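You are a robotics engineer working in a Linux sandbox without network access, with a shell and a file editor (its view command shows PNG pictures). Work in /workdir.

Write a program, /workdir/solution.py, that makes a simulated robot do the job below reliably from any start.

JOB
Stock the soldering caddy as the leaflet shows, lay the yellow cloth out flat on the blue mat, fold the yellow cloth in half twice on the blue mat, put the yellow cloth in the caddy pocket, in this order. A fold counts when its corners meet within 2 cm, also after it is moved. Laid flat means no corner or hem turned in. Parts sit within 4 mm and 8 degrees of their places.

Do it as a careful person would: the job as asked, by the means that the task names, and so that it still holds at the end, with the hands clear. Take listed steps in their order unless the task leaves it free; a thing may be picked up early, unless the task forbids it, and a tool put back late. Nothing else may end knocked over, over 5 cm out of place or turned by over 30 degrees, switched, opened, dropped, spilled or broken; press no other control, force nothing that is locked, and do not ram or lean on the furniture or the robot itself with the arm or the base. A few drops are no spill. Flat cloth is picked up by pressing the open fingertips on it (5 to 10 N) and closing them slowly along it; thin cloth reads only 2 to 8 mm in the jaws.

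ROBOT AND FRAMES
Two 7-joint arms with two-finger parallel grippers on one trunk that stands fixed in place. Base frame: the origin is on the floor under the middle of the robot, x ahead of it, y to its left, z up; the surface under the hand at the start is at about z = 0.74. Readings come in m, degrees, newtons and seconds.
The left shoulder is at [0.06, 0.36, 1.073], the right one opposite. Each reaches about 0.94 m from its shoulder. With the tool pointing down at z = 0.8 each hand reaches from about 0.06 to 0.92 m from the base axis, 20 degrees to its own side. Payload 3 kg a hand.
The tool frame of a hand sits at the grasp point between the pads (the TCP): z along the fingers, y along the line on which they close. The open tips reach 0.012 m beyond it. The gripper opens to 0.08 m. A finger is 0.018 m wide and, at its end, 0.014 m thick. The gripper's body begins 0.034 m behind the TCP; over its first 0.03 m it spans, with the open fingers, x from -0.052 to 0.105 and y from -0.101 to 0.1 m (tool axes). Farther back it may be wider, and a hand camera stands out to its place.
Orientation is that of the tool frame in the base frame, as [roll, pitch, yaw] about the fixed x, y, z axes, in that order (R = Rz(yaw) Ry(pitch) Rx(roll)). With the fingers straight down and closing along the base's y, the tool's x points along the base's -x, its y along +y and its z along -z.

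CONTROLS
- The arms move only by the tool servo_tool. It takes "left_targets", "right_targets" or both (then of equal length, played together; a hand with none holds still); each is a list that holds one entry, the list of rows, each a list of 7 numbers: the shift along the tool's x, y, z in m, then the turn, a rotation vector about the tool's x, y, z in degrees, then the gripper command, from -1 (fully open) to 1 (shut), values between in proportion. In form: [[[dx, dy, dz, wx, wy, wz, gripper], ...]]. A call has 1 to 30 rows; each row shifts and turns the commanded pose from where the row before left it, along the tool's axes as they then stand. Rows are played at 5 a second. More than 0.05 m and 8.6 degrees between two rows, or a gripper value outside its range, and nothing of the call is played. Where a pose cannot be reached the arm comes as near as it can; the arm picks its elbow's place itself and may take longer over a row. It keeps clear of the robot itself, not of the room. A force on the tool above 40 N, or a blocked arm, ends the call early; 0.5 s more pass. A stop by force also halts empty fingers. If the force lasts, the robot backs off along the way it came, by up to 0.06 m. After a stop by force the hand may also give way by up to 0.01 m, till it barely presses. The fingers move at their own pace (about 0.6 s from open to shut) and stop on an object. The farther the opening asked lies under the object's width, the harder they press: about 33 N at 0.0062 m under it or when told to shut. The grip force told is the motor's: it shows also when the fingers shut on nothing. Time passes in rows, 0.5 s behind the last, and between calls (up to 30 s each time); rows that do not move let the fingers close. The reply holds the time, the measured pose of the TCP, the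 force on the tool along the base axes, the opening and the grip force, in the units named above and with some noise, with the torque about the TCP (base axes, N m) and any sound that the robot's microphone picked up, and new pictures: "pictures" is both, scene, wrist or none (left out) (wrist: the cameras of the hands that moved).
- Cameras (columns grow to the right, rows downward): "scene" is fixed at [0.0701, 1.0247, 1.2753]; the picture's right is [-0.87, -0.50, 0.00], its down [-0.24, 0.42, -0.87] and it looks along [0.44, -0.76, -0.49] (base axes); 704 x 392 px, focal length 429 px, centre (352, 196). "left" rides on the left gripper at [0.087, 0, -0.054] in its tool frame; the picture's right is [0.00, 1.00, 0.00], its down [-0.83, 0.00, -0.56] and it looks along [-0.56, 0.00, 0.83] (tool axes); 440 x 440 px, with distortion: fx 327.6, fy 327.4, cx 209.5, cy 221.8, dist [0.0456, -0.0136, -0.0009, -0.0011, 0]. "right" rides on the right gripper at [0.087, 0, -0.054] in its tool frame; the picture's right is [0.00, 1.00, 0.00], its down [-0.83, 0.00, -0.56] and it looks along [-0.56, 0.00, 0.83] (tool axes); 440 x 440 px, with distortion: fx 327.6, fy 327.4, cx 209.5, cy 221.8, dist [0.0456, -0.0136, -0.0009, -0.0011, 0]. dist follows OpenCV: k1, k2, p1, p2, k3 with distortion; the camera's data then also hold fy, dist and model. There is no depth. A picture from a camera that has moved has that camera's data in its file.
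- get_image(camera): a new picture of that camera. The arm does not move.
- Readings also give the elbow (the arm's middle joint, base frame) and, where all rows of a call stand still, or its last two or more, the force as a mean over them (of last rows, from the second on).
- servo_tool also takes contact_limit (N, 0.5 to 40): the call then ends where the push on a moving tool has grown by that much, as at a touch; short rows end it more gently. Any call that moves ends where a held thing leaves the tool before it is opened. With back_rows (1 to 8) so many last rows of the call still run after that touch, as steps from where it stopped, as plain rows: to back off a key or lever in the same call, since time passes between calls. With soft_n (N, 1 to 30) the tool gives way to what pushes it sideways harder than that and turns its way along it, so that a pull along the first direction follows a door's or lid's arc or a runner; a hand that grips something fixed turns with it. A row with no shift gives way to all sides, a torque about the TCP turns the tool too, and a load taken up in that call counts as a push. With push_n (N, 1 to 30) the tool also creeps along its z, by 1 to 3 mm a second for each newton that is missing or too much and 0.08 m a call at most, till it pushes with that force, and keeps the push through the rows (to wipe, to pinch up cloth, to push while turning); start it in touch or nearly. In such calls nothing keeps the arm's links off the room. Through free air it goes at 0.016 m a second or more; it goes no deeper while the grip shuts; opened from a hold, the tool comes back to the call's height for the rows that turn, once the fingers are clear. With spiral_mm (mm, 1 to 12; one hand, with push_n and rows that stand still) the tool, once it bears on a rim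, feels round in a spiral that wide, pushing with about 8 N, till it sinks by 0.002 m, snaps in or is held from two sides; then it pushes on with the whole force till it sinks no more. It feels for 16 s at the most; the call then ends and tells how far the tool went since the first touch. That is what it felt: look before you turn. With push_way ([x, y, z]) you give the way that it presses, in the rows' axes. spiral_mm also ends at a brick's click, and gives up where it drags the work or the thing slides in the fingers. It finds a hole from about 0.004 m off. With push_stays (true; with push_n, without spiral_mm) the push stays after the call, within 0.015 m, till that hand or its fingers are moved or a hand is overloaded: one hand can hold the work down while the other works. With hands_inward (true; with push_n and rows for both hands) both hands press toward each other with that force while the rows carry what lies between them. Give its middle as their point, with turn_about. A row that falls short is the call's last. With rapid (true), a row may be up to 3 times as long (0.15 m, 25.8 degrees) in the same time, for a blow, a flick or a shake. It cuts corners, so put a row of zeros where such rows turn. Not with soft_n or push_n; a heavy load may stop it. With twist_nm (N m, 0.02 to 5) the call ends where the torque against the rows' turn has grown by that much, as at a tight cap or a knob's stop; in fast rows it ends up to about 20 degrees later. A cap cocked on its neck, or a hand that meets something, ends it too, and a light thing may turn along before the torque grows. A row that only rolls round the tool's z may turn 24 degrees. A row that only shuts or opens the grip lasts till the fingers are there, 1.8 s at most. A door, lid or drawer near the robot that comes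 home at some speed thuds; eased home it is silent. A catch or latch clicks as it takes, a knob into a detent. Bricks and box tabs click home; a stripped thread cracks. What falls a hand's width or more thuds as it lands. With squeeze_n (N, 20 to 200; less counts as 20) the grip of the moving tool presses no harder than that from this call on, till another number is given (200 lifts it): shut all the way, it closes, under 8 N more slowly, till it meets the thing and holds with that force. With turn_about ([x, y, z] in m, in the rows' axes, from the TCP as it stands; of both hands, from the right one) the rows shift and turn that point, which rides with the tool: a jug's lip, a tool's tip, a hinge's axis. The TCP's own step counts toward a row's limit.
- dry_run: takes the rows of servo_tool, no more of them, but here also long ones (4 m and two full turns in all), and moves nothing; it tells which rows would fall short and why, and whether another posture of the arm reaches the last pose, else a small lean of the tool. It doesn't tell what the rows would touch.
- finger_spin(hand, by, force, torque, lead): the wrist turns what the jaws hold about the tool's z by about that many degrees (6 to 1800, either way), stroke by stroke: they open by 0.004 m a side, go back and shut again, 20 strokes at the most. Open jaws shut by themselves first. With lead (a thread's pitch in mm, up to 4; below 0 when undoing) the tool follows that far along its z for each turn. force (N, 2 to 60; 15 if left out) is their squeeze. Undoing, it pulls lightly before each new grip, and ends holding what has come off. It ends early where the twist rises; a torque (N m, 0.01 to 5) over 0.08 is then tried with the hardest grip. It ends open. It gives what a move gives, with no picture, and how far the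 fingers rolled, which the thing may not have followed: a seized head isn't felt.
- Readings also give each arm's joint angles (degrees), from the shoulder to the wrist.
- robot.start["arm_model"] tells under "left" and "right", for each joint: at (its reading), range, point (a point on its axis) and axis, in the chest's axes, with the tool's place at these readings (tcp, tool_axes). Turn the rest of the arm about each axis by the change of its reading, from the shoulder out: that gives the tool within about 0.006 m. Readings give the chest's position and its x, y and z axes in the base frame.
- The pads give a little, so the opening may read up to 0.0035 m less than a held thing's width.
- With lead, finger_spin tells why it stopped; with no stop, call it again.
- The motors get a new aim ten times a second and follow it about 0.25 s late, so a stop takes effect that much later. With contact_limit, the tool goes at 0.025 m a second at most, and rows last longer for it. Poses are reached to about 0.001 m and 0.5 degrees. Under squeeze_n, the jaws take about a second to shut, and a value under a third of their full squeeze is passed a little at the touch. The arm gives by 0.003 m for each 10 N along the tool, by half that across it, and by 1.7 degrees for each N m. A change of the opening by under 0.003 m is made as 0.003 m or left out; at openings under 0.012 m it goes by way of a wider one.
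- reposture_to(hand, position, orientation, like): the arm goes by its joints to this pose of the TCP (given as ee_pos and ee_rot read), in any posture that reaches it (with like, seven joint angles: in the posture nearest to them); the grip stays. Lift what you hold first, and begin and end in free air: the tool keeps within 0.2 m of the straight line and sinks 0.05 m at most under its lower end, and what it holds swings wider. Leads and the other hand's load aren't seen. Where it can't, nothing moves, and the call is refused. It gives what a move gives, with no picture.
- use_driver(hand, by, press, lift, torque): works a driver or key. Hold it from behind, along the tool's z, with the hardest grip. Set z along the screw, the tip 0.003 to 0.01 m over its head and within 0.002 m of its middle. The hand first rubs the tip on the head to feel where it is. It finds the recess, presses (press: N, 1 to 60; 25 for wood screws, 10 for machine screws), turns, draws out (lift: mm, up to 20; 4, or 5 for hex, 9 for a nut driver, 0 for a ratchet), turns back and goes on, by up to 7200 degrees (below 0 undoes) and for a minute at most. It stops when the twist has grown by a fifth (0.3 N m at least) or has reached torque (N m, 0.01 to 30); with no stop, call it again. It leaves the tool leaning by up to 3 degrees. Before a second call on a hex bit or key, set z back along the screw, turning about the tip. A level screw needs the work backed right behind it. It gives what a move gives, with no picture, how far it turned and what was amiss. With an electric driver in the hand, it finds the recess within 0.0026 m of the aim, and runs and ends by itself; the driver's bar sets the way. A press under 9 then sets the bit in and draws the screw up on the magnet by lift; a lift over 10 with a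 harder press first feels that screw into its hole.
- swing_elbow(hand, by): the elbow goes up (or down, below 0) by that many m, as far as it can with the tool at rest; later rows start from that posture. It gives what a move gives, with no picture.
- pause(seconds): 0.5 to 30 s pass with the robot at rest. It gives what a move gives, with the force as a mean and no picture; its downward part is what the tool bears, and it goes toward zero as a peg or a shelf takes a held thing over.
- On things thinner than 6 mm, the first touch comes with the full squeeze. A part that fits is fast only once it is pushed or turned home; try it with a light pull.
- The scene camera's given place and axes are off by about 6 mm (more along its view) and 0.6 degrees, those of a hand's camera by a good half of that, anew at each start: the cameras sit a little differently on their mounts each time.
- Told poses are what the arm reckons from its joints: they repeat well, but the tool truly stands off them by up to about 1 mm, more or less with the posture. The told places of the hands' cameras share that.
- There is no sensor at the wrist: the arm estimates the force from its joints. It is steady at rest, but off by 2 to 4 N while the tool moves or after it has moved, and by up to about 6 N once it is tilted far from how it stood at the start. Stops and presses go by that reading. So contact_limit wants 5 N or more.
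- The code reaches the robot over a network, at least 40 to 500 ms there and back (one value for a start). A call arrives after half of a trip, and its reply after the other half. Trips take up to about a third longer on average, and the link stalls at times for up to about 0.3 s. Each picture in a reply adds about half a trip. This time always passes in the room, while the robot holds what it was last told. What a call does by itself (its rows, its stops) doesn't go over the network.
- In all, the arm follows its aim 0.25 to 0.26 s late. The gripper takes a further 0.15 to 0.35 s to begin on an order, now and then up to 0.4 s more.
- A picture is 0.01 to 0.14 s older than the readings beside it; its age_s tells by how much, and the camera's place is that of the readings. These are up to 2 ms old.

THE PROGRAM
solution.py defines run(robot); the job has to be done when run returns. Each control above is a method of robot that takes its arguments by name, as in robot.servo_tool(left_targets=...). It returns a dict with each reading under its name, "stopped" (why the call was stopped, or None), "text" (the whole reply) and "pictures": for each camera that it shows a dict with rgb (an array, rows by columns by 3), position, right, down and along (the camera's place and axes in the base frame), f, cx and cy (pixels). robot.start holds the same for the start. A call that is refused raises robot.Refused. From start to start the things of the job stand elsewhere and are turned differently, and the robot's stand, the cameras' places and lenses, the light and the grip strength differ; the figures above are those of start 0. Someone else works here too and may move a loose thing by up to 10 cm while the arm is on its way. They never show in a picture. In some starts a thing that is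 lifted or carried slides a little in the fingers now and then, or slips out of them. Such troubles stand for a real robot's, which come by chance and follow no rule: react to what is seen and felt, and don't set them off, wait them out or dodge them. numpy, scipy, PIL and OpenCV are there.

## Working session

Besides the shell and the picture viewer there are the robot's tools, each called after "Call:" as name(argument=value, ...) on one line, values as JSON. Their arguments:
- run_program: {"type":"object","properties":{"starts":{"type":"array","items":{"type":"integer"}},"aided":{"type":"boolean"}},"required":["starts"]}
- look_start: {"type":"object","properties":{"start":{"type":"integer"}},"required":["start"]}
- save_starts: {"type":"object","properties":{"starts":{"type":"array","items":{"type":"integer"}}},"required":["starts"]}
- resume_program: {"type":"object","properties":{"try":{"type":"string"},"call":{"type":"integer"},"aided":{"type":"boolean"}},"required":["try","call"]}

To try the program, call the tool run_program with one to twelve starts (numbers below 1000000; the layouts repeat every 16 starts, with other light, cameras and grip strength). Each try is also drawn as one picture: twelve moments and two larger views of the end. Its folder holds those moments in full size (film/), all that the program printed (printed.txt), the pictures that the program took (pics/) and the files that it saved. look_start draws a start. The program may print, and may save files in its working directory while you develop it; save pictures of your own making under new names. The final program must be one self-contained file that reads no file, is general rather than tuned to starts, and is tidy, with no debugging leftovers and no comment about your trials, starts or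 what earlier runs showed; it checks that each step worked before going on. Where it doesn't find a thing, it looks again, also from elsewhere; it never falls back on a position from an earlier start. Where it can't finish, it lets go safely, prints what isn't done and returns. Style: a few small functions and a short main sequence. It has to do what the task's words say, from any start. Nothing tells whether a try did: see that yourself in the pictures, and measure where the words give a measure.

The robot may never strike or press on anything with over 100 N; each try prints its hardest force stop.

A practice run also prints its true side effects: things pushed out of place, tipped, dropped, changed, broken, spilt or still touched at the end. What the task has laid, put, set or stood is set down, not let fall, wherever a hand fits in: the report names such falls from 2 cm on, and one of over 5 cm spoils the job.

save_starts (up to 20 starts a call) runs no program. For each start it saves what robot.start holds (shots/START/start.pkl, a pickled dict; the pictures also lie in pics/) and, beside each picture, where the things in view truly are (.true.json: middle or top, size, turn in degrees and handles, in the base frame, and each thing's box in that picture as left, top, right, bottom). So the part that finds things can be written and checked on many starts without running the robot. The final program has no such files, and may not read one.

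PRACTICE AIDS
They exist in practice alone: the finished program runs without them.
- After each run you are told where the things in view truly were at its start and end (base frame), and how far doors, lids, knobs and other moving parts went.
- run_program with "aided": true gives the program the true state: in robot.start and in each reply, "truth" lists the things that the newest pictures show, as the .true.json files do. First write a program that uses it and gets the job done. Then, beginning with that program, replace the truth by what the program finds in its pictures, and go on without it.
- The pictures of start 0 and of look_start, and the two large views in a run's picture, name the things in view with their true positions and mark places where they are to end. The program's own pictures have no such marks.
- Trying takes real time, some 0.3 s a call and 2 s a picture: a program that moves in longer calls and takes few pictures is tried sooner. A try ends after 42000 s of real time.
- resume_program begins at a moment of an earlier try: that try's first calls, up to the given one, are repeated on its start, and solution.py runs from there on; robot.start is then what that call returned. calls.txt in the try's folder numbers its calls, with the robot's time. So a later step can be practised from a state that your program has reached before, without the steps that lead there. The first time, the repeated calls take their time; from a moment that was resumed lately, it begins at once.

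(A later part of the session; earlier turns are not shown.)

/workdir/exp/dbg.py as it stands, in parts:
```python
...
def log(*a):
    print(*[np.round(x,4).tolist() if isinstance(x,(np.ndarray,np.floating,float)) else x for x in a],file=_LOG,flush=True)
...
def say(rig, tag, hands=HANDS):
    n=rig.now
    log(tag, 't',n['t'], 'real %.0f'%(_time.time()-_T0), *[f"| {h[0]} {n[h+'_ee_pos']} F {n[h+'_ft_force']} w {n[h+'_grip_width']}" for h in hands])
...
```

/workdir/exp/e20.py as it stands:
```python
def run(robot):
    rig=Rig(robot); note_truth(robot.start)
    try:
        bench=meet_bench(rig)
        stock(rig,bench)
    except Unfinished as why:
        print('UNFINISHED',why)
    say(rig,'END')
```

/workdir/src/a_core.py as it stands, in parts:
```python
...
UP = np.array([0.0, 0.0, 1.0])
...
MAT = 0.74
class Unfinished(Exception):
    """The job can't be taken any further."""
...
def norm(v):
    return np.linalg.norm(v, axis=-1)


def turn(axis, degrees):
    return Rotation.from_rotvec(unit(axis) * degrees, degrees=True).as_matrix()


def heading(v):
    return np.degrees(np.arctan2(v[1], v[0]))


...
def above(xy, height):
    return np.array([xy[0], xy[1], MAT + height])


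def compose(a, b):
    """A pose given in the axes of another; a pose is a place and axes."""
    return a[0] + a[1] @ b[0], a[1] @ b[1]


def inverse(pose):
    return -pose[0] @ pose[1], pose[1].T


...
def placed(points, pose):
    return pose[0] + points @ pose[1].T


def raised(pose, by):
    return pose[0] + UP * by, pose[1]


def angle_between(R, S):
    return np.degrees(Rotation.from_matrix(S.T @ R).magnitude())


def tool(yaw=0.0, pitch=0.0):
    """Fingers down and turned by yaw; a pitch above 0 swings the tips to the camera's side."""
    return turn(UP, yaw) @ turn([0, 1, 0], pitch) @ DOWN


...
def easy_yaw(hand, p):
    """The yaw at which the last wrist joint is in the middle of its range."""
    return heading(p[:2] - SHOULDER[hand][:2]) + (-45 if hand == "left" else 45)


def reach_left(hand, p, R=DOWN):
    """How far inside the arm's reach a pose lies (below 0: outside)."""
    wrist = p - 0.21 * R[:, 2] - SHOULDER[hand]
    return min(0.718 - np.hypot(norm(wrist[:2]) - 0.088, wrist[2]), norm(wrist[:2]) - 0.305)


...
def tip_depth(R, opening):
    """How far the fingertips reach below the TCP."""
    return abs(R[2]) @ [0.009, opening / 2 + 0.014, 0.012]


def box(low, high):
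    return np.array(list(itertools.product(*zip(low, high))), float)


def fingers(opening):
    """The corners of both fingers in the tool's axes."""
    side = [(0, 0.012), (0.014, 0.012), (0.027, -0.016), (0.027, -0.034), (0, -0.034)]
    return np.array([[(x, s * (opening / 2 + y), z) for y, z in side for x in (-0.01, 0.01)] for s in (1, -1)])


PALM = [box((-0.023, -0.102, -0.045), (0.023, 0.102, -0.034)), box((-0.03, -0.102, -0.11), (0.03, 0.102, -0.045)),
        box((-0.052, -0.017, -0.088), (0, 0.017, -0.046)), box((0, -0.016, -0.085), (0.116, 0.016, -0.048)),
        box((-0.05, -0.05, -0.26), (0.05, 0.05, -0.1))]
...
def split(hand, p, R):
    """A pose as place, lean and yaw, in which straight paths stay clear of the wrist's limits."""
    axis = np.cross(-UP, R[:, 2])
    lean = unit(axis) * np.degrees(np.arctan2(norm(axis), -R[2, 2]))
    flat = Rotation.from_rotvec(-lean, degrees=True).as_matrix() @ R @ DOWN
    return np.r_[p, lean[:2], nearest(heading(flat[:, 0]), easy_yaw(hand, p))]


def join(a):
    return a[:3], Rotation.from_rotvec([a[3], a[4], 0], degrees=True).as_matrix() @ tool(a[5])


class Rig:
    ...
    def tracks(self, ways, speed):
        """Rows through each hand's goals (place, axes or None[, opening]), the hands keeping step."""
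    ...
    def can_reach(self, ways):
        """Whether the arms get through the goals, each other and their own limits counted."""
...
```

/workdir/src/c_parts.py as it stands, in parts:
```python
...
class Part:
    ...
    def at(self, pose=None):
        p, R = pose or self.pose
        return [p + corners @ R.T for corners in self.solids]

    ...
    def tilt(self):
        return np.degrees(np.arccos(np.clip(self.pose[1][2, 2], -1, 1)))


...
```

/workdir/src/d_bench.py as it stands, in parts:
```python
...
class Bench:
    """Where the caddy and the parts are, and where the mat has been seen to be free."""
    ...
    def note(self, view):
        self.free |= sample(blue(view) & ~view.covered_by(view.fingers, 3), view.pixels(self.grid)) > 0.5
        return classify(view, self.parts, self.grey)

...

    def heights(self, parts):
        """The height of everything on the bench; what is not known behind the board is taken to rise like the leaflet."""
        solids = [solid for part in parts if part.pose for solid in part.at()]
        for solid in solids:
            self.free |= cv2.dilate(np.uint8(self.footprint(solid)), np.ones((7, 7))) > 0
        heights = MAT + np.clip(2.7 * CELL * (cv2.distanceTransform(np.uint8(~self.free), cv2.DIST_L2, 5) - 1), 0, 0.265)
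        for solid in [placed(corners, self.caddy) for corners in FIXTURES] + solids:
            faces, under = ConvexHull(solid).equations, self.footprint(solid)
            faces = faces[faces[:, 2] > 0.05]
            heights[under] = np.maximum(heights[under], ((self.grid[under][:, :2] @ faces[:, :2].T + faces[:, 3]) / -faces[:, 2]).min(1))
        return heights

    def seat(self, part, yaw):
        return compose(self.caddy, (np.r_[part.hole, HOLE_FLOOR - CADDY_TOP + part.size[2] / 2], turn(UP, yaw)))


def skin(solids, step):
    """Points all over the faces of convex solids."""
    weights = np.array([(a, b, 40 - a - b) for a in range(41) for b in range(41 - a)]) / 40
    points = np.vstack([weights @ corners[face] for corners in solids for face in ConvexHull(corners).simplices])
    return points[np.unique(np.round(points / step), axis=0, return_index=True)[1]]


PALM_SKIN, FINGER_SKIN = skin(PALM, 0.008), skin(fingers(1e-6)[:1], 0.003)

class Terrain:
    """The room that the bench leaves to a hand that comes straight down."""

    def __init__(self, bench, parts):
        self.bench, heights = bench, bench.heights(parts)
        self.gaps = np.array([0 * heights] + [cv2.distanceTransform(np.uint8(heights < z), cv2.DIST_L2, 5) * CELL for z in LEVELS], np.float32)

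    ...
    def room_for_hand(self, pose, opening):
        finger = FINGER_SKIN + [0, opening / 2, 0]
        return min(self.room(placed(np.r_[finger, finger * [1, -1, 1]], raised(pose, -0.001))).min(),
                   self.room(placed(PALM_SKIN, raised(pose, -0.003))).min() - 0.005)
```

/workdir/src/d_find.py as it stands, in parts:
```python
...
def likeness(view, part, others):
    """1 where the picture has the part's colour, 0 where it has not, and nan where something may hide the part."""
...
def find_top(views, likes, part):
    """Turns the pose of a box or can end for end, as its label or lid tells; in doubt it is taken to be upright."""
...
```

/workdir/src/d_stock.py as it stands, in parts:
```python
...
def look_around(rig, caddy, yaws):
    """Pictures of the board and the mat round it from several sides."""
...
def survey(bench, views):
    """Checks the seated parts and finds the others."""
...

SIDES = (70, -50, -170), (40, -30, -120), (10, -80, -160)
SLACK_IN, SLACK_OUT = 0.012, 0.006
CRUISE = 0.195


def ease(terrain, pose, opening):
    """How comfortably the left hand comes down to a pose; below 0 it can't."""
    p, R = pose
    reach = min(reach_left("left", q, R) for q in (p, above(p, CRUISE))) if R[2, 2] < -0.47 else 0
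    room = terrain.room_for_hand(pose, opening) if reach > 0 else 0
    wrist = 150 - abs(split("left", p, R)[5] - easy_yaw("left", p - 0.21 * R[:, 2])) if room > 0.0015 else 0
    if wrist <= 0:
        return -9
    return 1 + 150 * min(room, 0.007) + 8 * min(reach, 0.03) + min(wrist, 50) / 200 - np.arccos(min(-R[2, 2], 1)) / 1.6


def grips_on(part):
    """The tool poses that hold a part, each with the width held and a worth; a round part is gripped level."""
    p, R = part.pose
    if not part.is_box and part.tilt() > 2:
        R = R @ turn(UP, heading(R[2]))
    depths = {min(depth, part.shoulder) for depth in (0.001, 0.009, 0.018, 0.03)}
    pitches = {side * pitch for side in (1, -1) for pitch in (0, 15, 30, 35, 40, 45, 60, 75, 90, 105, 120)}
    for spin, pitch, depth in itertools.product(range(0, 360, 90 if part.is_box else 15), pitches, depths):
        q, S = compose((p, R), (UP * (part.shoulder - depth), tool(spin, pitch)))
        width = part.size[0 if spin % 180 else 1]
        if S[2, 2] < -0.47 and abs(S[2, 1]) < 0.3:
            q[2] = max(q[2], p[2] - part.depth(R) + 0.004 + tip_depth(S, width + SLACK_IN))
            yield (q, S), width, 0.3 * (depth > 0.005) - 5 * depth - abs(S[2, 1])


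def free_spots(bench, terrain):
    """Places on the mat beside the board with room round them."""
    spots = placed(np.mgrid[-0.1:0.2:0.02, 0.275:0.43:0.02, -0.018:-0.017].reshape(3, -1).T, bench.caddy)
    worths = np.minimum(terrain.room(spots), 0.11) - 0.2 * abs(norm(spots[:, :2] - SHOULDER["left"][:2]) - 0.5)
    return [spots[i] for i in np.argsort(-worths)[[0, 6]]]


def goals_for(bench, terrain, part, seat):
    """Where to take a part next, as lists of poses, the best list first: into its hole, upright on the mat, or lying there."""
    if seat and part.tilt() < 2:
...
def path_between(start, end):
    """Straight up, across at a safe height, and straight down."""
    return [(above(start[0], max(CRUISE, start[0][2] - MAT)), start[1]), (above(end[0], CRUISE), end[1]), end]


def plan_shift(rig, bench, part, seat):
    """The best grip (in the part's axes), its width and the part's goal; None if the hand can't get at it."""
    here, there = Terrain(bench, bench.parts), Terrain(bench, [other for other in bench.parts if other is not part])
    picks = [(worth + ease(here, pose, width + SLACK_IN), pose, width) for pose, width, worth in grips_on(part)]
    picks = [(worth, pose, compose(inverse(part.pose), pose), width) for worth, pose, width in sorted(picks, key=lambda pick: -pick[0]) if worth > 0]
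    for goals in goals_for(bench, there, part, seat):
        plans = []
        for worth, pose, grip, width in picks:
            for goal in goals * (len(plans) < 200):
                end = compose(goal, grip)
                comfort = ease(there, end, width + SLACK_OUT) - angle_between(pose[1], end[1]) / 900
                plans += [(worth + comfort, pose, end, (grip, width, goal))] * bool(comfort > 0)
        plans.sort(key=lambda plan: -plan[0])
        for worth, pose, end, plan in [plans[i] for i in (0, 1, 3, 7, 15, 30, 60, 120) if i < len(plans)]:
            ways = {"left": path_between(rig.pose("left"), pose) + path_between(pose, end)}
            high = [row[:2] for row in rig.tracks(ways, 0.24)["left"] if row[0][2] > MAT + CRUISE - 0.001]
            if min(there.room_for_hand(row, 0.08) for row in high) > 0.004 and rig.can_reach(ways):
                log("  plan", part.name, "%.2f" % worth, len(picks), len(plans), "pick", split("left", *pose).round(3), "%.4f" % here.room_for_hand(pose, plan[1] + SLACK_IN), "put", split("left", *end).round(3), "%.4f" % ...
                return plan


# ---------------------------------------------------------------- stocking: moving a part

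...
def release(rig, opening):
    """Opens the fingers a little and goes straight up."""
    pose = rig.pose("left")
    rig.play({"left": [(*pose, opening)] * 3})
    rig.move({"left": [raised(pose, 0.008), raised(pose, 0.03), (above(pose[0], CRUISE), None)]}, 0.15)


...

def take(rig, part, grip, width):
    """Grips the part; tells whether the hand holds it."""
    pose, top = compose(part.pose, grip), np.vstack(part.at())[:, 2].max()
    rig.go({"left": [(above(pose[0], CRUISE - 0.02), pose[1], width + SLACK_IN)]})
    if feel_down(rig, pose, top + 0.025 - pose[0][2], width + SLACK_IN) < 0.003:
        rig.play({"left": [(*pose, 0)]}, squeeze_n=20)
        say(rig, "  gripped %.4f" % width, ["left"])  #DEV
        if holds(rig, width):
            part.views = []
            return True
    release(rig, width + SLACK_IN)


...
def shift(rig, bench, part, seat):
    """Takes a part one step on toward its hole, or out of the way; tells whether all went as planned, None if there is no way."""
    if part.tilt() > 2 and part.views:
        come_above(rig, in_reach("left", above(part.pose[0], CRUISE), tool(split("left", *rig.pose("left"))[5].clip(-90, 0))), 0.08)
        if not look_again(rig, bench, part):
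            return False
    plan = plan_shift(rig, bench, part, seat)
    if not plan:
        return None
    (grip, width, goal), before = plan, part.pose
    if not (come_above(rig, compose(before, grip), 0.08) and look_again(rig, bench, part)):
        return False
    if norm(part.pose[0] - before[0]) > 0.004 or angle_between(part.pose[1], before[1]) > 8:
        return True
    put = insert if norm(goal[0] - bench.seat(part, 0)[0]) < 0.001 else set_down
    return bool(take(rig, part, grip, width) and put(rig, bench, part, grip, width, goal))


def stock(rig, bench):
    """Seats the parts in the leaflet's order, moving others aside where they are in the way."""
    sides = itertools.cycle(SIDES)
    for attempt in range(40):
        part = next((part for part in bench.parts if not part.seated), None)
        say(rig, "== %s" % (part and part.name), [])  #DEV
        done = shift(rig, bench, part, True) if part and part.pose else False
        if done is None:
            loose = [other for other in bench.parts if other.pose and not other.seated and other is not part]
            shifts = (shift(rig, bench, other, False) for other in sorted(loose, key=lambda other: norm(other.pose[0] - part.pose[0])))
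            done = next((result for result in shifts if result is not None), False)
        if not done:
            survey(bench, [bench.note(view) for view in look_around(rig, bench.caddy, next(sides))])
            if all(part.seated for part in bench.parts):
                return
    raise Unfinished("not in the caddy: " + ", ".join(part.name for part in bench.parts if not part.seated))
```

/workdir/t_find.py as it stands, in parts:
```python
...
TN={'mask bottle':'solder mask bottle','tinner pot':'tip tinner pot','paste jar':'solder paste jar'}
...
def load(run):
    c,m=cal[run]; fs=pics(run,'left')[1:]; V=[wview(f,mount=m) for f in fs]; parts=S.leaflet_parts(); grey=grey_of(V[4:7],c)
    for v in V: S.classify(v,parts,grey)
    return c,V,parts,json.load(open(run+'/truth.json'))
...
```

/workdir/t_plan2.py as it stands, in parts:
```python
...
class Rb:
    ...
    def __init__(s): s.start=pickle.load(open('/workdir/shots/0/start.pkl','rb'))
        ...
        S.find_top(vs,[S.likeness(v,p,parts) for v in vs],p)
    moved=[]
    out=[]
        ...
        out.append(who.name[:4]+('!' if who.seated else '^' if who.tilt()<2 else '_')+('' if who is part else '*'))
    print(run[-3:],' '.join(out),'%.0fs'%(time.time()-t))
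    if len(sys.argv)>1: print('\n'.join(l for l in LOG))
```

View /workdir/v/m.png

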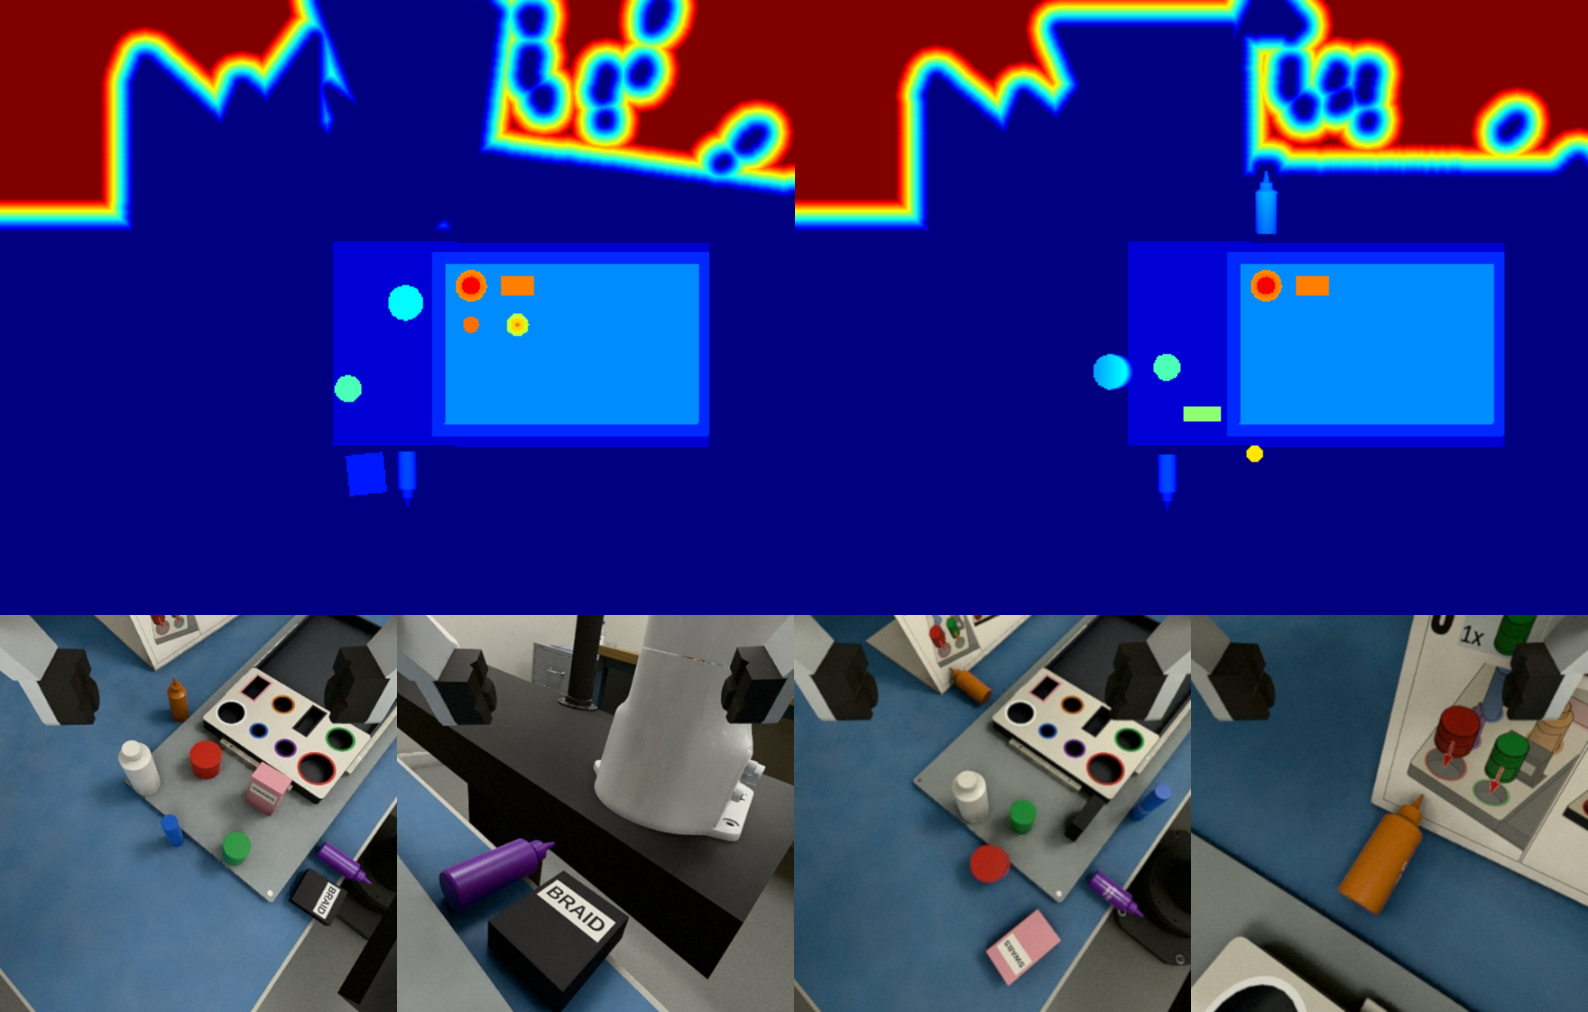

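```bash
cd /workdir && python3 - <<'EOF'
s=open('src/d_bench.py').read()
s=s.replace('''    def heights(self, parts):
        """The height of everything on the bench; what is not known behind the board is taken to rise like the leaflet."""
        solids = [solid for part in parts if part.pose for solid in part.at()]
''','''    def solids(self, but=()):
        return [solid for part in self.parts if part.pose and part not in but for solid in part.at()]

    def heights(self, solids):
        """The height of everything on the bench; what is not known behind the board is taken to rise like the leaflet."""
''')
s=s.replace('''PALM_SKIN, FINGER_SKIN = skin(PALM, 0.008), skin(fingers(1e-6)[:1], 0.003)''','''PALM_SKIN = skin(PALM, 0.008)
FINGER_SKIN = skin([box((-0.009, 0, -0.008), (0.009, 0.014, 0.012)), box((-0.0105, 0.005, -0.034), (0.0105, 0.027, -0.008))], 0.003)''')
s=s.replace('''    def __init__(self, bench, parts):
        self.bench, heights = bench, bench.heights(parts)''','''    def __init__(self, bench, solids):
        self.bench, heights = bench, bench.heights(solids)''')
open('src/d_bench.py','w').write(s)

s=open('src/d_stock.py').read()
old=s[s.index('SIDES = '):s.index('def free_spots')]
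new='''SIDES = (70, -50, -170), (40, -30, -120), (10, -80, -160)
SLACK, TIGHT = 0.012, 0.005
CRUISE = 0.195


def ease(terrain, pose, opening):
    """How comfortably the left hand comes down to a pose; below 0 it can't."""
    p, R = pose
    reach = min(reach_left("left", q, R) for q in (p, above(p, CRUISE))) if R[2, 2] < -0.47 else 0
    room = terrain.room_for_hand(pose, opening) if reach > 0 else 0
    wrist = 150 - abs(split("left", p, R)[5] - easy_yaw("left", p - 0.21 * R[:, 2])) if room > 0.0005 else 0
    if wrist <= 0:
        return -9
    return 1 + 150 * min(room, 0.007) + 8 * min(reach, 0.03) + min(wrist, 50) / 200 - np.arccos(min(-R[2, 2], 1)) / 1.6


def grips_on(part):
    """The tool poses that hold a part, each with the width held and a worth; a round part is gripped level."""
    p, R = part.pose
    if not part.is_box and part.tilt() > 2:
        R = R @ turn(UP, heading(R[2]))
    depths = {min(depth, part.shoulder) for depth in (0.001, 0.009, 0.018, 0.03)}
    pitches = {side * pitch for side in (1, -1) for pitch in (0, 15, 30, 35, 40, 45, 60, 75, 90, 105, 120)}
    for spin, pitch, depth in itertools.product(range(0, 360, 90 if part.is_box else 15), pitches, depths):
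        q, S = compose((p, R), (UP * (part.shoulder - depth), tool(spin, pitch)))
        width = part.size[0 if spin % 180 else 1]
        if S[2, 2] < -0.47 and abs(S[2, 1]) < 0.3:
            q[2] = max(q[2], p[2] - part.depth(R) + 0.004 + tip_depth(S, width + SLACK))
            yield (q, S), width, 0.3 * (depth > 0.005) - 5 * depth - abs(S[2, 1])


def picks(part, terrain):
    """The grips that the hand can get to, the best first: worth, tool pose, width held and opening."""
    found = []
    for pose, width, worth in grips_on(part):
        for slack, loss in ((SLACK, 0), (TIGHT, 0.6)):
            comfort = ease(terrain, pose, width + slack)
            if comfort > 0:
                found.append((worth + comfort - loss, pose, width, width + slack))
                break
    return sorted(found, key=lambda pick: -pick[0])


def boxed_in(bench, part):
    """Whether the hand would no longer get at a part once those before it are seated."""
    earlier = bench.parts[:bench.parts.index(part)]
    seated = [solid for other in earlier for solid in other.at(bench.seat(other, 90))]
    return not any(pick[0] > 1 for pick in picks(part, Terrain(bench, bench.solids(earlier) + seated)))


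'''
s=s.replace(old,new)
old=s[s.index('def plan_shift'):s.index('# ---------------------------------------------------------------- stocking: moving')]
new='''def plan_shift(rig, bench, part, seat):
    """The best grip (in the part's axes), the width held, the opening and the part's goal; None if there is no way."""
    choices, terrain = picks(part, Terrain(bench, bench.solids())), Terrain(bench, bench.solids([part]))
    for goals in goals_for(bench, terrain, part, seat):
        plans = []
        for worth, pose, width, opening in choices:
            grip = compose(inverse(part.pose), pose)
            for goal in goals * (len(plans) < 200):
                end = compose(goal, grip)
                comfort = ease(terrain, end, width + TIGHT) - angle_between(pose[1], end[1]) / 900
                plans += [(worth + comfort, pose, end, (grip, width, opening, goal))] * bool(comfort > 0)
        plans.sort(key=lambda plan: -plan[0])
        for worth, pose, end, plan in [plans[i] for i in (0, 1, 3, 7, 15, 30, 60, 120) if i < len(plans)]:
            ways = {"left": path_between(rig.pose("left"), pose) + path_between(pose, end)}
            high = [row[:2] for row in rig.tracks(ways, 0.24)["left"] if row[0][2] > MAT + CRUISE - 0.001]
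            if min(terrain.room_for_hand(row, 0.08) for row in high) > 0.004 and rig.can_reach(ways):
                log("  plan", part.name, "%.2f" % worth, len(choices), len(plans), "pick", split("left", *pose).round(3), "%.4f" % terrain.room_for_hand(pose, plan[2]), "put", split("left", *end).round(3), "%.4f" % terrain.room_for_hand(end, plan[1] + TIGHT), "w", plan[1:3])  #DEV
                return plan


'''
s=s.replace(old,new)
s=s.replace("def take(rig, part, grip, width):","def take(rig, part, grip, width, opening):")
s=s.replace("pose[1], width + SLACK_IN)]})","pose[1], opening)]})").replace("pose[0][2], width + SLACK_IN) < 0.003","pose[0][2], opening) < 0.003").replace("            return True\n    release(rig, width + SLACK_IN)","            return True\n    release(rig, opening)")
s=s.replace("SLACK_OUT","TIGHT").replace("SLACK_IN","SLACK")
s=s.replace("Terrain(bench, [other for other in bench.parts if other is not part])","Terrain(bench, bench.solids([part]))")
s=s.replace("(grip, width, goal), before = plan, part.pose","(grip, width, opening, goal), before = plan, part.pose").replace("take(rig, part, grip, width) and","take(rig, part, grip, width, opening) and")
old=s[s.index('def stock('):]
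new='''def advance(rig, bench, aside):
    """Takes the next part of the leaflet a step on, after moving aside what is in its way or would be boxed in."""
    loose = [part for part in bench.parts if not part.seated]
    if not (loose and loose[0].pose):
        return False
    others = [part for part in loose[1:] if part.pose and part not in aside]
    early = [part for part in others if part.tilt() > 45 and boxed_in(bench, part)]
    for part in early + loose[:1] + sorted(others, key=lambda other: norm(other.pose[0] - loose[0].pose[0])):
        say(rig, "== %s" % part.name, [])  #DEV
        done = shift(rig, bench, part, part is loose[0])
        if done is not None:
            aside += [part] * (not part.views)
            return done


def stock(rig, bench):
    """Seats the parts in the leaflet's order, looking them all over whenever something is amiss and at the end."""
    sides, aside = itertools.cycle(SIDES), []
    for step in range(40):
        if not advance(rig, bench, aside):
            survey(bench, [bench.note(view) for view in look_around(rig, bench.caddy, next(sides))])
            if all(part.seated for part in bench.parts):
                return
    raise Unfinished("not in the caddy: " + ", ".join(part.name for part in bench.parts if not part.seated))
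'''
s=s.replace(old,new)
open('src/d_stock.py','w').write(s)

s=open('t_plan2.py').read()
old=s[s.index("    moved=[]"):s.index("    print(run[-3:]")]
new='''    out=[]; aside=[]
    for p in parts: p.views=[1]
    def shift(rig,b,who,seat):
        plan=S.plan_shift(rig,b,who,seat)
        if not plan: out.append('('+who.name[:4]+')'); return None
        who.pose=plan[3]; who.views=[]; who.seated=S.norm(plan[3][0]-b.seat(who,0)[0])<.001
        out.append(who.name[:4]+('!' if who.seated else '^' if who.tilt()<2 else '_')+('' if seat else '*')+('T' if plan[2]-plan[1]<.01 else '')); return True
    S.shift=shift; S.say=lambda *a: None
    for it in range(20):
        if not S.advance(rig,b,aside): break
'''
s=s.replace(old,new)
open('t_plan2.py','w').write(s)
EOF
./build.sh src/a_core.py src/b_view.py exp/dbg.py src/c_parts.py src/d_find.py src/d_bench.py src/d_stock.py exp/e20.py; (python3 t_plan2.py 400 401 402 403 404 405 > /tmp/a.txt &  python3 t_plan2.py 406 407 408 409 410 412 > /tmp/b.txt; wait); cat /tmp/a.txt /tmp/b.txt | grep -E '^4'; grep -A25 ^408 /tmp/b.txt | grep -E 'plan (brai|mask)' | head -6 | cut -c1-200;  grep -A25 ^412 /tmp/b.txt | grep -E 'plan (flux)' | cut -c1-200
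```

```text
1061 solution.py
400 swab! clea! flux! sold! brai! mask_ mask^ mask! tinn! past! 21s
401 swab! clea! flux! sold! brai_ brai^ brai! mask! tinn^ tinn! past! 22s
402 swab^ swab! clea! flux! sold! brai_ brai^ brai! mask! tinn! past! 20s
403 swab! clea! flux^ flux! sold! brai! mask! tinn^ tinn! past^ past! 25s
404 swab^ swab! clea^ clea! flux! sold^ sold! (brai) mask^* brai^ brai! mask! tinn^ tinn! past! 28s
405 swab^ swab! clea! flux! sold! brai! mask! tinn^ tinn! past! 18s
406 swab! clea^ clea! flux! sold! brai! mask! tinn! past^ past! 22s
407 swab! clea! flux! sold! brai! mask_ mask^ mask! tinn! past! 19s
408 (brai) swab! (brai) clea! (brai) flux! (brai) sold! (brai) (mask) past^* (brai) (mask) tinn^* (brai) (mask) 18s
409 swab! clea^ clea! flux! sold! brai_ brai^ brai! mask_ mask^ mask! tinn! past! 24s
410 swab! clea! flux_ flux^ flux! sold^ sold! brai^ brai! mask_ mask^ mask! tinn^ tinn! past! 30s
412 swab^ swab! clea! (flux) past^* (flux) brai^* (flux) tinn^* (flux) sold^* (flux) mask_* (flux) 18s
  plan braid box 4.07 4 36 pick [0.294, 0.396, 0.759, 12.426, 27.306, -24.468] 0.0050 put [0.473, 0.615, 0.759, 24.414, 17.435, -54.468] 0.0715 w (np.float64(0.048), np.float64(0.06))
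  plan braid box 3.60 44 80 pick [0.473, 0.615, 0.758, -44.758, -31.964, 125.532] 0.1020 put [0.479, 0.593, 0.783, 30.311, -17.5, 60.0] 0.0260 w (np.float64(0.048), np.float64(0.06))
  plan braid box 4.67 120 56 pick [0.483, 0.601, 0.783, 0.0, -0.0, 60.0] 0.1412 put [0.462, 0.175, 0.797, 0.0, -0.0, 0.136] 0.0104 w (np.float64(0.048), np.float64(0.06))
```

```bash
cd /workdir && cat > t_why.py <<'EOF'
from t_find import *
np.set_printoptions(precision=4,suppress=True,linewidth=200)
poses=pickle.load(open('v/poses.pkl','rb'))
run=[r for r in cal if r.endswith(sys.argv[1])][0]; k=int(sys.argv[2]); ns=int(sys.argv[3])
c,V,parts,T=load(run); b=S.Bench(c,parts,V[4:7])
for v in V[:7]: b.note(v)
for p,q in zip(parts,poses[run]): p.pose=q
for p in parts:
    if p.is_box: S.find_top(V[4:7],[S.likeness(v,p,parts) for v in V[4:7]],p)
for p in parts[:ns]: p.pose=b.seat(p,90); p.seated=True
part=parts[k]; print(part.name,part.pose[0],part.tilt(),'caddy',c[0], T[TN.get(part.name,part.name)])
here=S.Terrain(b,b.solids()); there=S.Terrain(b,b.solids([part]))
print('boxed',S.boxed_in(b,part),[(round(p[0],2),S.split('left',*p[1]).round(3).tolist(),p[3]-p[2]) for p in S.picks(part,here)[:4]])
rows=[]
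for pose,w,worth in S.grips_on(part):
    p,R=pose; f=S.FINGER_SKIN+[0,(w+S.TIGHT)/2,0]; f=np.r_[f,f*[1,-1,1]]
    rows.append((here.room(S.placed(f,S.raised(pose,-.001))).min(),there.room(S.placed(f,S.raised(pose,-.001))).min(),here.room(S.placed(S.PALM_SKIN,S.raised(pose,-.003))).min()-.005,w,S.reach_left('left',p,R),S.reach_left('left',S.above(p,S.CRUISE),R),*S.split('left',p,R)))
rows=np.array(sorted(rows,key=lambda r:-min(r[0],r[2],r[4]/10+.001))); print(rows[:8])
EOF
python3 t_why.py 408 4 4; python3 t_why.py 408 5 4;  python3 t_why.py 412 2 2
```

```text
braid box [0.2614 0.426  0.749 ] 90.0 caddy [0.4343 0.2553 0.772 ] {'name': 'braid box', 'centre': [0.262, 0.426, 0.749], 'size': [0.048, 0.018, 0.052], 'yaw': 95.0, 'tilt': 90, 'foot_top_z': [0.74, 0.758]}
boxed True []
[[-0.001  -0.001   0.022   0.048   0.0024  0.0024  0.2534  0.4251  0.7589 -3.2263 29.826   6.1736]
 [-0.001  -0.001   0.0312  0.048  -0.0065 -0.0065  0.2444  0.4241  0.7589 -3.2263 29.826   6.1736]
 [-0.001  -0.001   0.0396  0.048  -0.0144 -0.0144  0.2365  0.4233  0.7589 -3.2263 29.826   6.1736]
 [-0.001  -0.001   0.0136  0.048   0.0104  0.0104  0.2614  0.426   0.7589 -3.2263 29.826   6.1736]
 [-0.001  -0.001   0.0292  0.048  -0.0397 -0.0397  0.2614  0.426   0.7579 -1.6131 14.913   6.1736]
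 [-0.001  -0.001   0.0376  0.048  -0.0476 -0.0476  0.2534  0.4251  0.7579 -1.6131 14.913   6.1736]
 [-0.001  -0.001   0.046   0.048  -0.0565 -0.0565  0.2444  0.4241  0.7579 -1.6131 14.913   6.1736]
 [-0.001  -0.001   0.054   0.048  -0.0643 -0.0643  0.2365  0.4233  0.7579 -1.6131 14.913   6.1736]]
mask bottle [0.2551 0.3713 0.752 ] 89.99999999999999 caddy [0.4343 0.2553 0.772 ] {'name': 'solder mask bottle', 'centre': [0.256, 0.371, 0.752], 'size': [0.024, 0.024, 0.072], 'yaw': -89.0, 'tilt': 90, 'foot_top_z': [0.735, 0.768]}
boxed False []
[[ -0.001   -0.001    0.042    0.024   -0.0046  -0.0046   0.2551   0.3713   0.7589  -0.5435  29.9951   1.0382]
 [ -0.001   -0.001    0.046    0.024   -0.0076  -0.0076   0.2521   0.3712   0.7589  -0.5435  29.9951   1.0382]
 [ -0.001   -0.001    0.054    0.024   -0.0156  -0.0156   0.2441   0.3711   0.7589  -0.5435  29.9951   1.0382]
 [ -0.001   -0.001    0.0132   0.024    0.0002   0.0002   0.2551   0.3713   0.7667 -14.1387  30.0676  -3.0025]
 [ -0.001   -0.001    0.0128   0.024   -0.0027  -0.0027   0.2521   0.3712   0.7667 -14.1387  30.0676  -3.0025]
 [ -0.001   -0.001    0.0124   0.024   -0.0106  -0.0106   0.2441   0.3711   0.7667 -14.1387  30.0676  -3.0025]
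 [ -0.001    0.003    0.012    0.024   -0.0022  -0.0022   0.2551   0.3713   0.7667  13.04    30.5601   5.0788]
 [ -0.001    0.005    0.014    0.024   -0.0051  -0.0051   0.2521   0.3712   0.7667  13.04    30.5601   5.0788]]
flux bottle [0.6754 0.236  0.7603] 81.98235129172953 caddy [0.4856 0.2056 0.7719] {'name': 'flux bottle', 'centre': [0.674, 0.236, 0.76], 'size': [0.028, 0.028, 0.081], 'yaw': 77.0, 'tilt': 81, 'foot_top_z': [0.734, 0.785]}
boxed False [(np.float64(1.21), [0.68, 0.236, 0.768, -14.911, -22.991, -179.128], np.float64(0.012)), (np.float64(1.18), [0.675, 0.236, 0.768, -14.911, -22.991, -179.128], np.float64(0.012)), (np.float64(0.95), [0.688, 0.236, 0.768, -14.911, -22.991, -179.128], np.float64(0.012))]
[[  -0.001     0.021     0.004     0.028     0.2341    0.2341    0.6754    0.236     0.7676  -14.9111  -22.9907 -179.1275]
 [  -0.001     0.017     0.006     0.028     0.2385    0.2385    0.6799    0.236     0.7676  -14.9111  -22.9907 -179.1275]
 [  -0.001     0.009     0.0056    0.028     0.2396    0.2464    0.6878    0.236     0.7676  -14.9111  -22.9907 -179.1275]
 [   0.001     0.009    -0.006     0.028    -0.0082    0.0152    0.6754    0.236     0.7603    0.059    51.9823 -180.065 ]
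 [   0.001     0.007    -0.006     0.028    -0.0123    0.0108    0.6799    0.236     0.761     0.059    51.9823 -180.065 ]
 [  -0.001    -0.001    -0.006     0.028    -0.0196    0.003     0.6878    0.236     0.7621    0.059    51.9823 -180.065 ]
 [   0.001     0.015    -0.006     0.028     0.0066    0.027     0.6754    0.236     0.7603    0.0533   46.9823 -180.065 ]
 [   0.001     0.011    -0.006     0.028     0.0025    0.0226    0.6799    0.236     0.761     0.0533   46.9823 -180.065 ]]
```

```bash
cd /workdir && python3 - <<'EOF'
s=open('src/d_stock.py').read()
s=s.replace('''            q[2] = max(q[2], p[2] - part.depth(R) + 0.004 + tip_depth(S, width + SLACK))
            yield (q, S), width, 0.3 * (depth > 0.005) - 5 * depth - abs(S[2, 1])
''','''            lowest = p[2] - part.depth(R) + 0.004 + tip_depth(S, width + SLACK)
            for rise in (0, 0.0045)[:1 + (q[2] < lowest)]:
                yield (np.r_[q[:2], max(q[2], lowest + rise)], S), width, 0.3 * (depth > 0.005) - 5 * depth - abs(S[2, 1]) - 100 * rise
''')
old=s[s.index('def picks('):s.index('def free_spots')]
new='''def picks(bench, part, others):
    """The grips that the hand can get to between other solids, the best first: worth, tool pose, width held and opening."""
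    found, terrain = [], Terrain(bench, others + [0.88 * solid + 0.12 * part.pose[0] for solid in part.at()])
    for pose, width, worth in grips_on(part):
        for slack, loss in ((SLACK, 0), (TIGHT, 0.6)):
            comfort = ease(terrain, pose, width + slack)
            if comfort > 0:
                found.append((worth + comfort - loss, pose, width, width + slack))
                break
    return sorted(found, key=lambda pick: -pick[0])


def boxed_in(bench, part):
    """Whether a part would be much harder to get at once those before it are seated."""
    earlier = bench.parts[:bench.parts.index(part)]
    seated = [solid for other in earlier for solid in other.at(bench.seat(other, 90))]
    now, then = (max([0] + [pick[0] for pick in picks(bench, part, others)])
                 for others in (bench.solids([part]), bench.solids(earlier + [part]) + seated))
    return then < min(1.6, now - 0.3)


'''
s=s.replace(old,new)
s=s.replace("picks(part, Terrain(bench, bench.solids())), Terrain","picks(bench, part, bench.solids([part])), Terrain")
open('src/d_stock.py','w').write(s)
EOF
./build.sh src/a_core.py src/b_view.py exp/dbg.py src/c_parts.py src/d_find.py src/d_bench.py src/d_stock.py exp/e20.py; (python3 t_plan2.py 400 401 402 403 404 405 > /tmp/a.txt &  python3 t_plan2.py 406 407 408 409 410 412 > /tmp/b.txt; wait); cat /tmp/a.txt /tmp/b.txt | grep -E '^4'; grep -A25 ^408 /tmp/b.txt | grep -E 'plan (brai|mask)' | head -6 | cut -c1-200;  grep -A25 ^412 /tmp/b.txt | grep -E 'plan (flux)' | cut -c1-200
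```

```text
1064 solution.py
400 swab! clea! flux! sold! brai! mask_ mask^ mask! tinn! past! 26s
401 swab! clea! flux! sold! brai_ brai^ brai! mask! tinn^ tinn! past! 25s
402 swab^ swab! clea! flux! sold! brai_ brai^ brai! mask! tinn! past! 23s
403 swab! clea! flux^ flux! sold! brai! mask! tinn^ tinn! past^ past! 37s
404 swab^ swab! clea^ clea! flux! sold^ sold! (brai) mask^* brai^ brai! mask! tinn^ tinn! past! 36s
405 swab^ swab! clea! flux! sold! brai! mask! tinn^ tinn! past! 20s
406 swab! clea^ clea! flux! sold! brai! mask! tinn! past^ past! 30s
407 swab! clea! flux! sold! brai! mask_ mask^ mask! tinn! past! 23s
408 swab! clea! flux! sold! brai_T brai^ brai! mask_ mask^ mask! tinn! past! 31s
409 swab! clea^ clea! flux! sold! brai_ brai^ brai! mask_ mask^ mask! tinn! past! 32s
410 swab! clea! flux_ flux^ flux! sold^ sold! brai^ brai! mask_ mask^ mask! tinn^ tinn! past! 41s
412 flux_* swab^ swab! clea! flux^ flux! sold! brai! mask_ mask^ mask! tinn^ tinn! past! 30s
  plan braid box 2.42 2 18 pick [0.261, 0.426, 0.763, -3.226, 29.826, 6.174] 0.0010 put [0.515, 0.57, 0.763, 24.217, 17.707, -53.826] 0.0575 w (np.float64(0.048), np.float64(0.053))
  plan braid box 4.11 86 203 pick [0.505, 0.584, 0.758, -44.398, -32.463, 126.174] 0.0596 put [0.51, 0.562, 0.783, 30.311, -17.5, 60.0] 0.0300 w (np.float64(0.048), np.float64(0.06))
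  plan braid box 5.15 112 20 pick [0.515, 0.57, 0.783, 0.0, -0.0, 60.0] 0.1440 put [0.412, 0.224, 0.797, 0.0, -0.0, -0.049] 0.0084 w (np.float64(0.048), np.float64(0.06))
  plan mask bottle 3.43 3 34 pick [0.255, 0.371, 0.767, -14.139, 30.068, -3.003] 0.0348 put [0.515, 0.57, 0.767, 18.97, 27.278, -63.003] 0.1030 w (np.float64(0.024), np.float64(0.036000000000000004))
  plan mask bottle 3.85 206 200 pick [0.515, 0.57, 0.758, -47.125, -28.358, 121.038] 0.0624 put [0.509, 0.567, 0.776, 17.5, -30.311, 30.0] 0.0156 w (np.float64(0.024), np.float64(0.036000000000000004)
  plan mask bottle 4.99 570 200 pick [0.515, 0.57, 0.787, 0.0, -0.0, -90.0] 0.1160 put [0.412, 0.286, 0.801, 0.0, -0.0, -15.049] 0.0070 w (np.float64(0.024), np.float64(0.036000000000000004))
  plan flux bottle 5.24 40 201 pick [0.68, 0.236, 0.761, -0.009, -8.018, -0.065] 0.0152 put [0.49, 0.621, 0.754, 0.0, 0.0, -0.065] 0.0908 w (np.float64(0.028), np.float64(0.04))
  plan flux bottle 3.95 135 216 pick [0.49, 0.621, 0.759, 0.057, 50.0, -0.065] 0.0460 put [0.481, 0.622, 0.785, -8.188, -39.153, -11.813] 0.1277 w (np.float64(0.028), np.float64(0.04))
  plan flux bottle 5.01 534 204 pick [0.486, 0.621, 0.793, 0.0, -0.0, -90.0] 0.1024 put [0.512, 0.175, 0.807, 0.0, -0.0, -150.044] 0.0122 w (np.float64(0.028), np.float64(0.04))
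```

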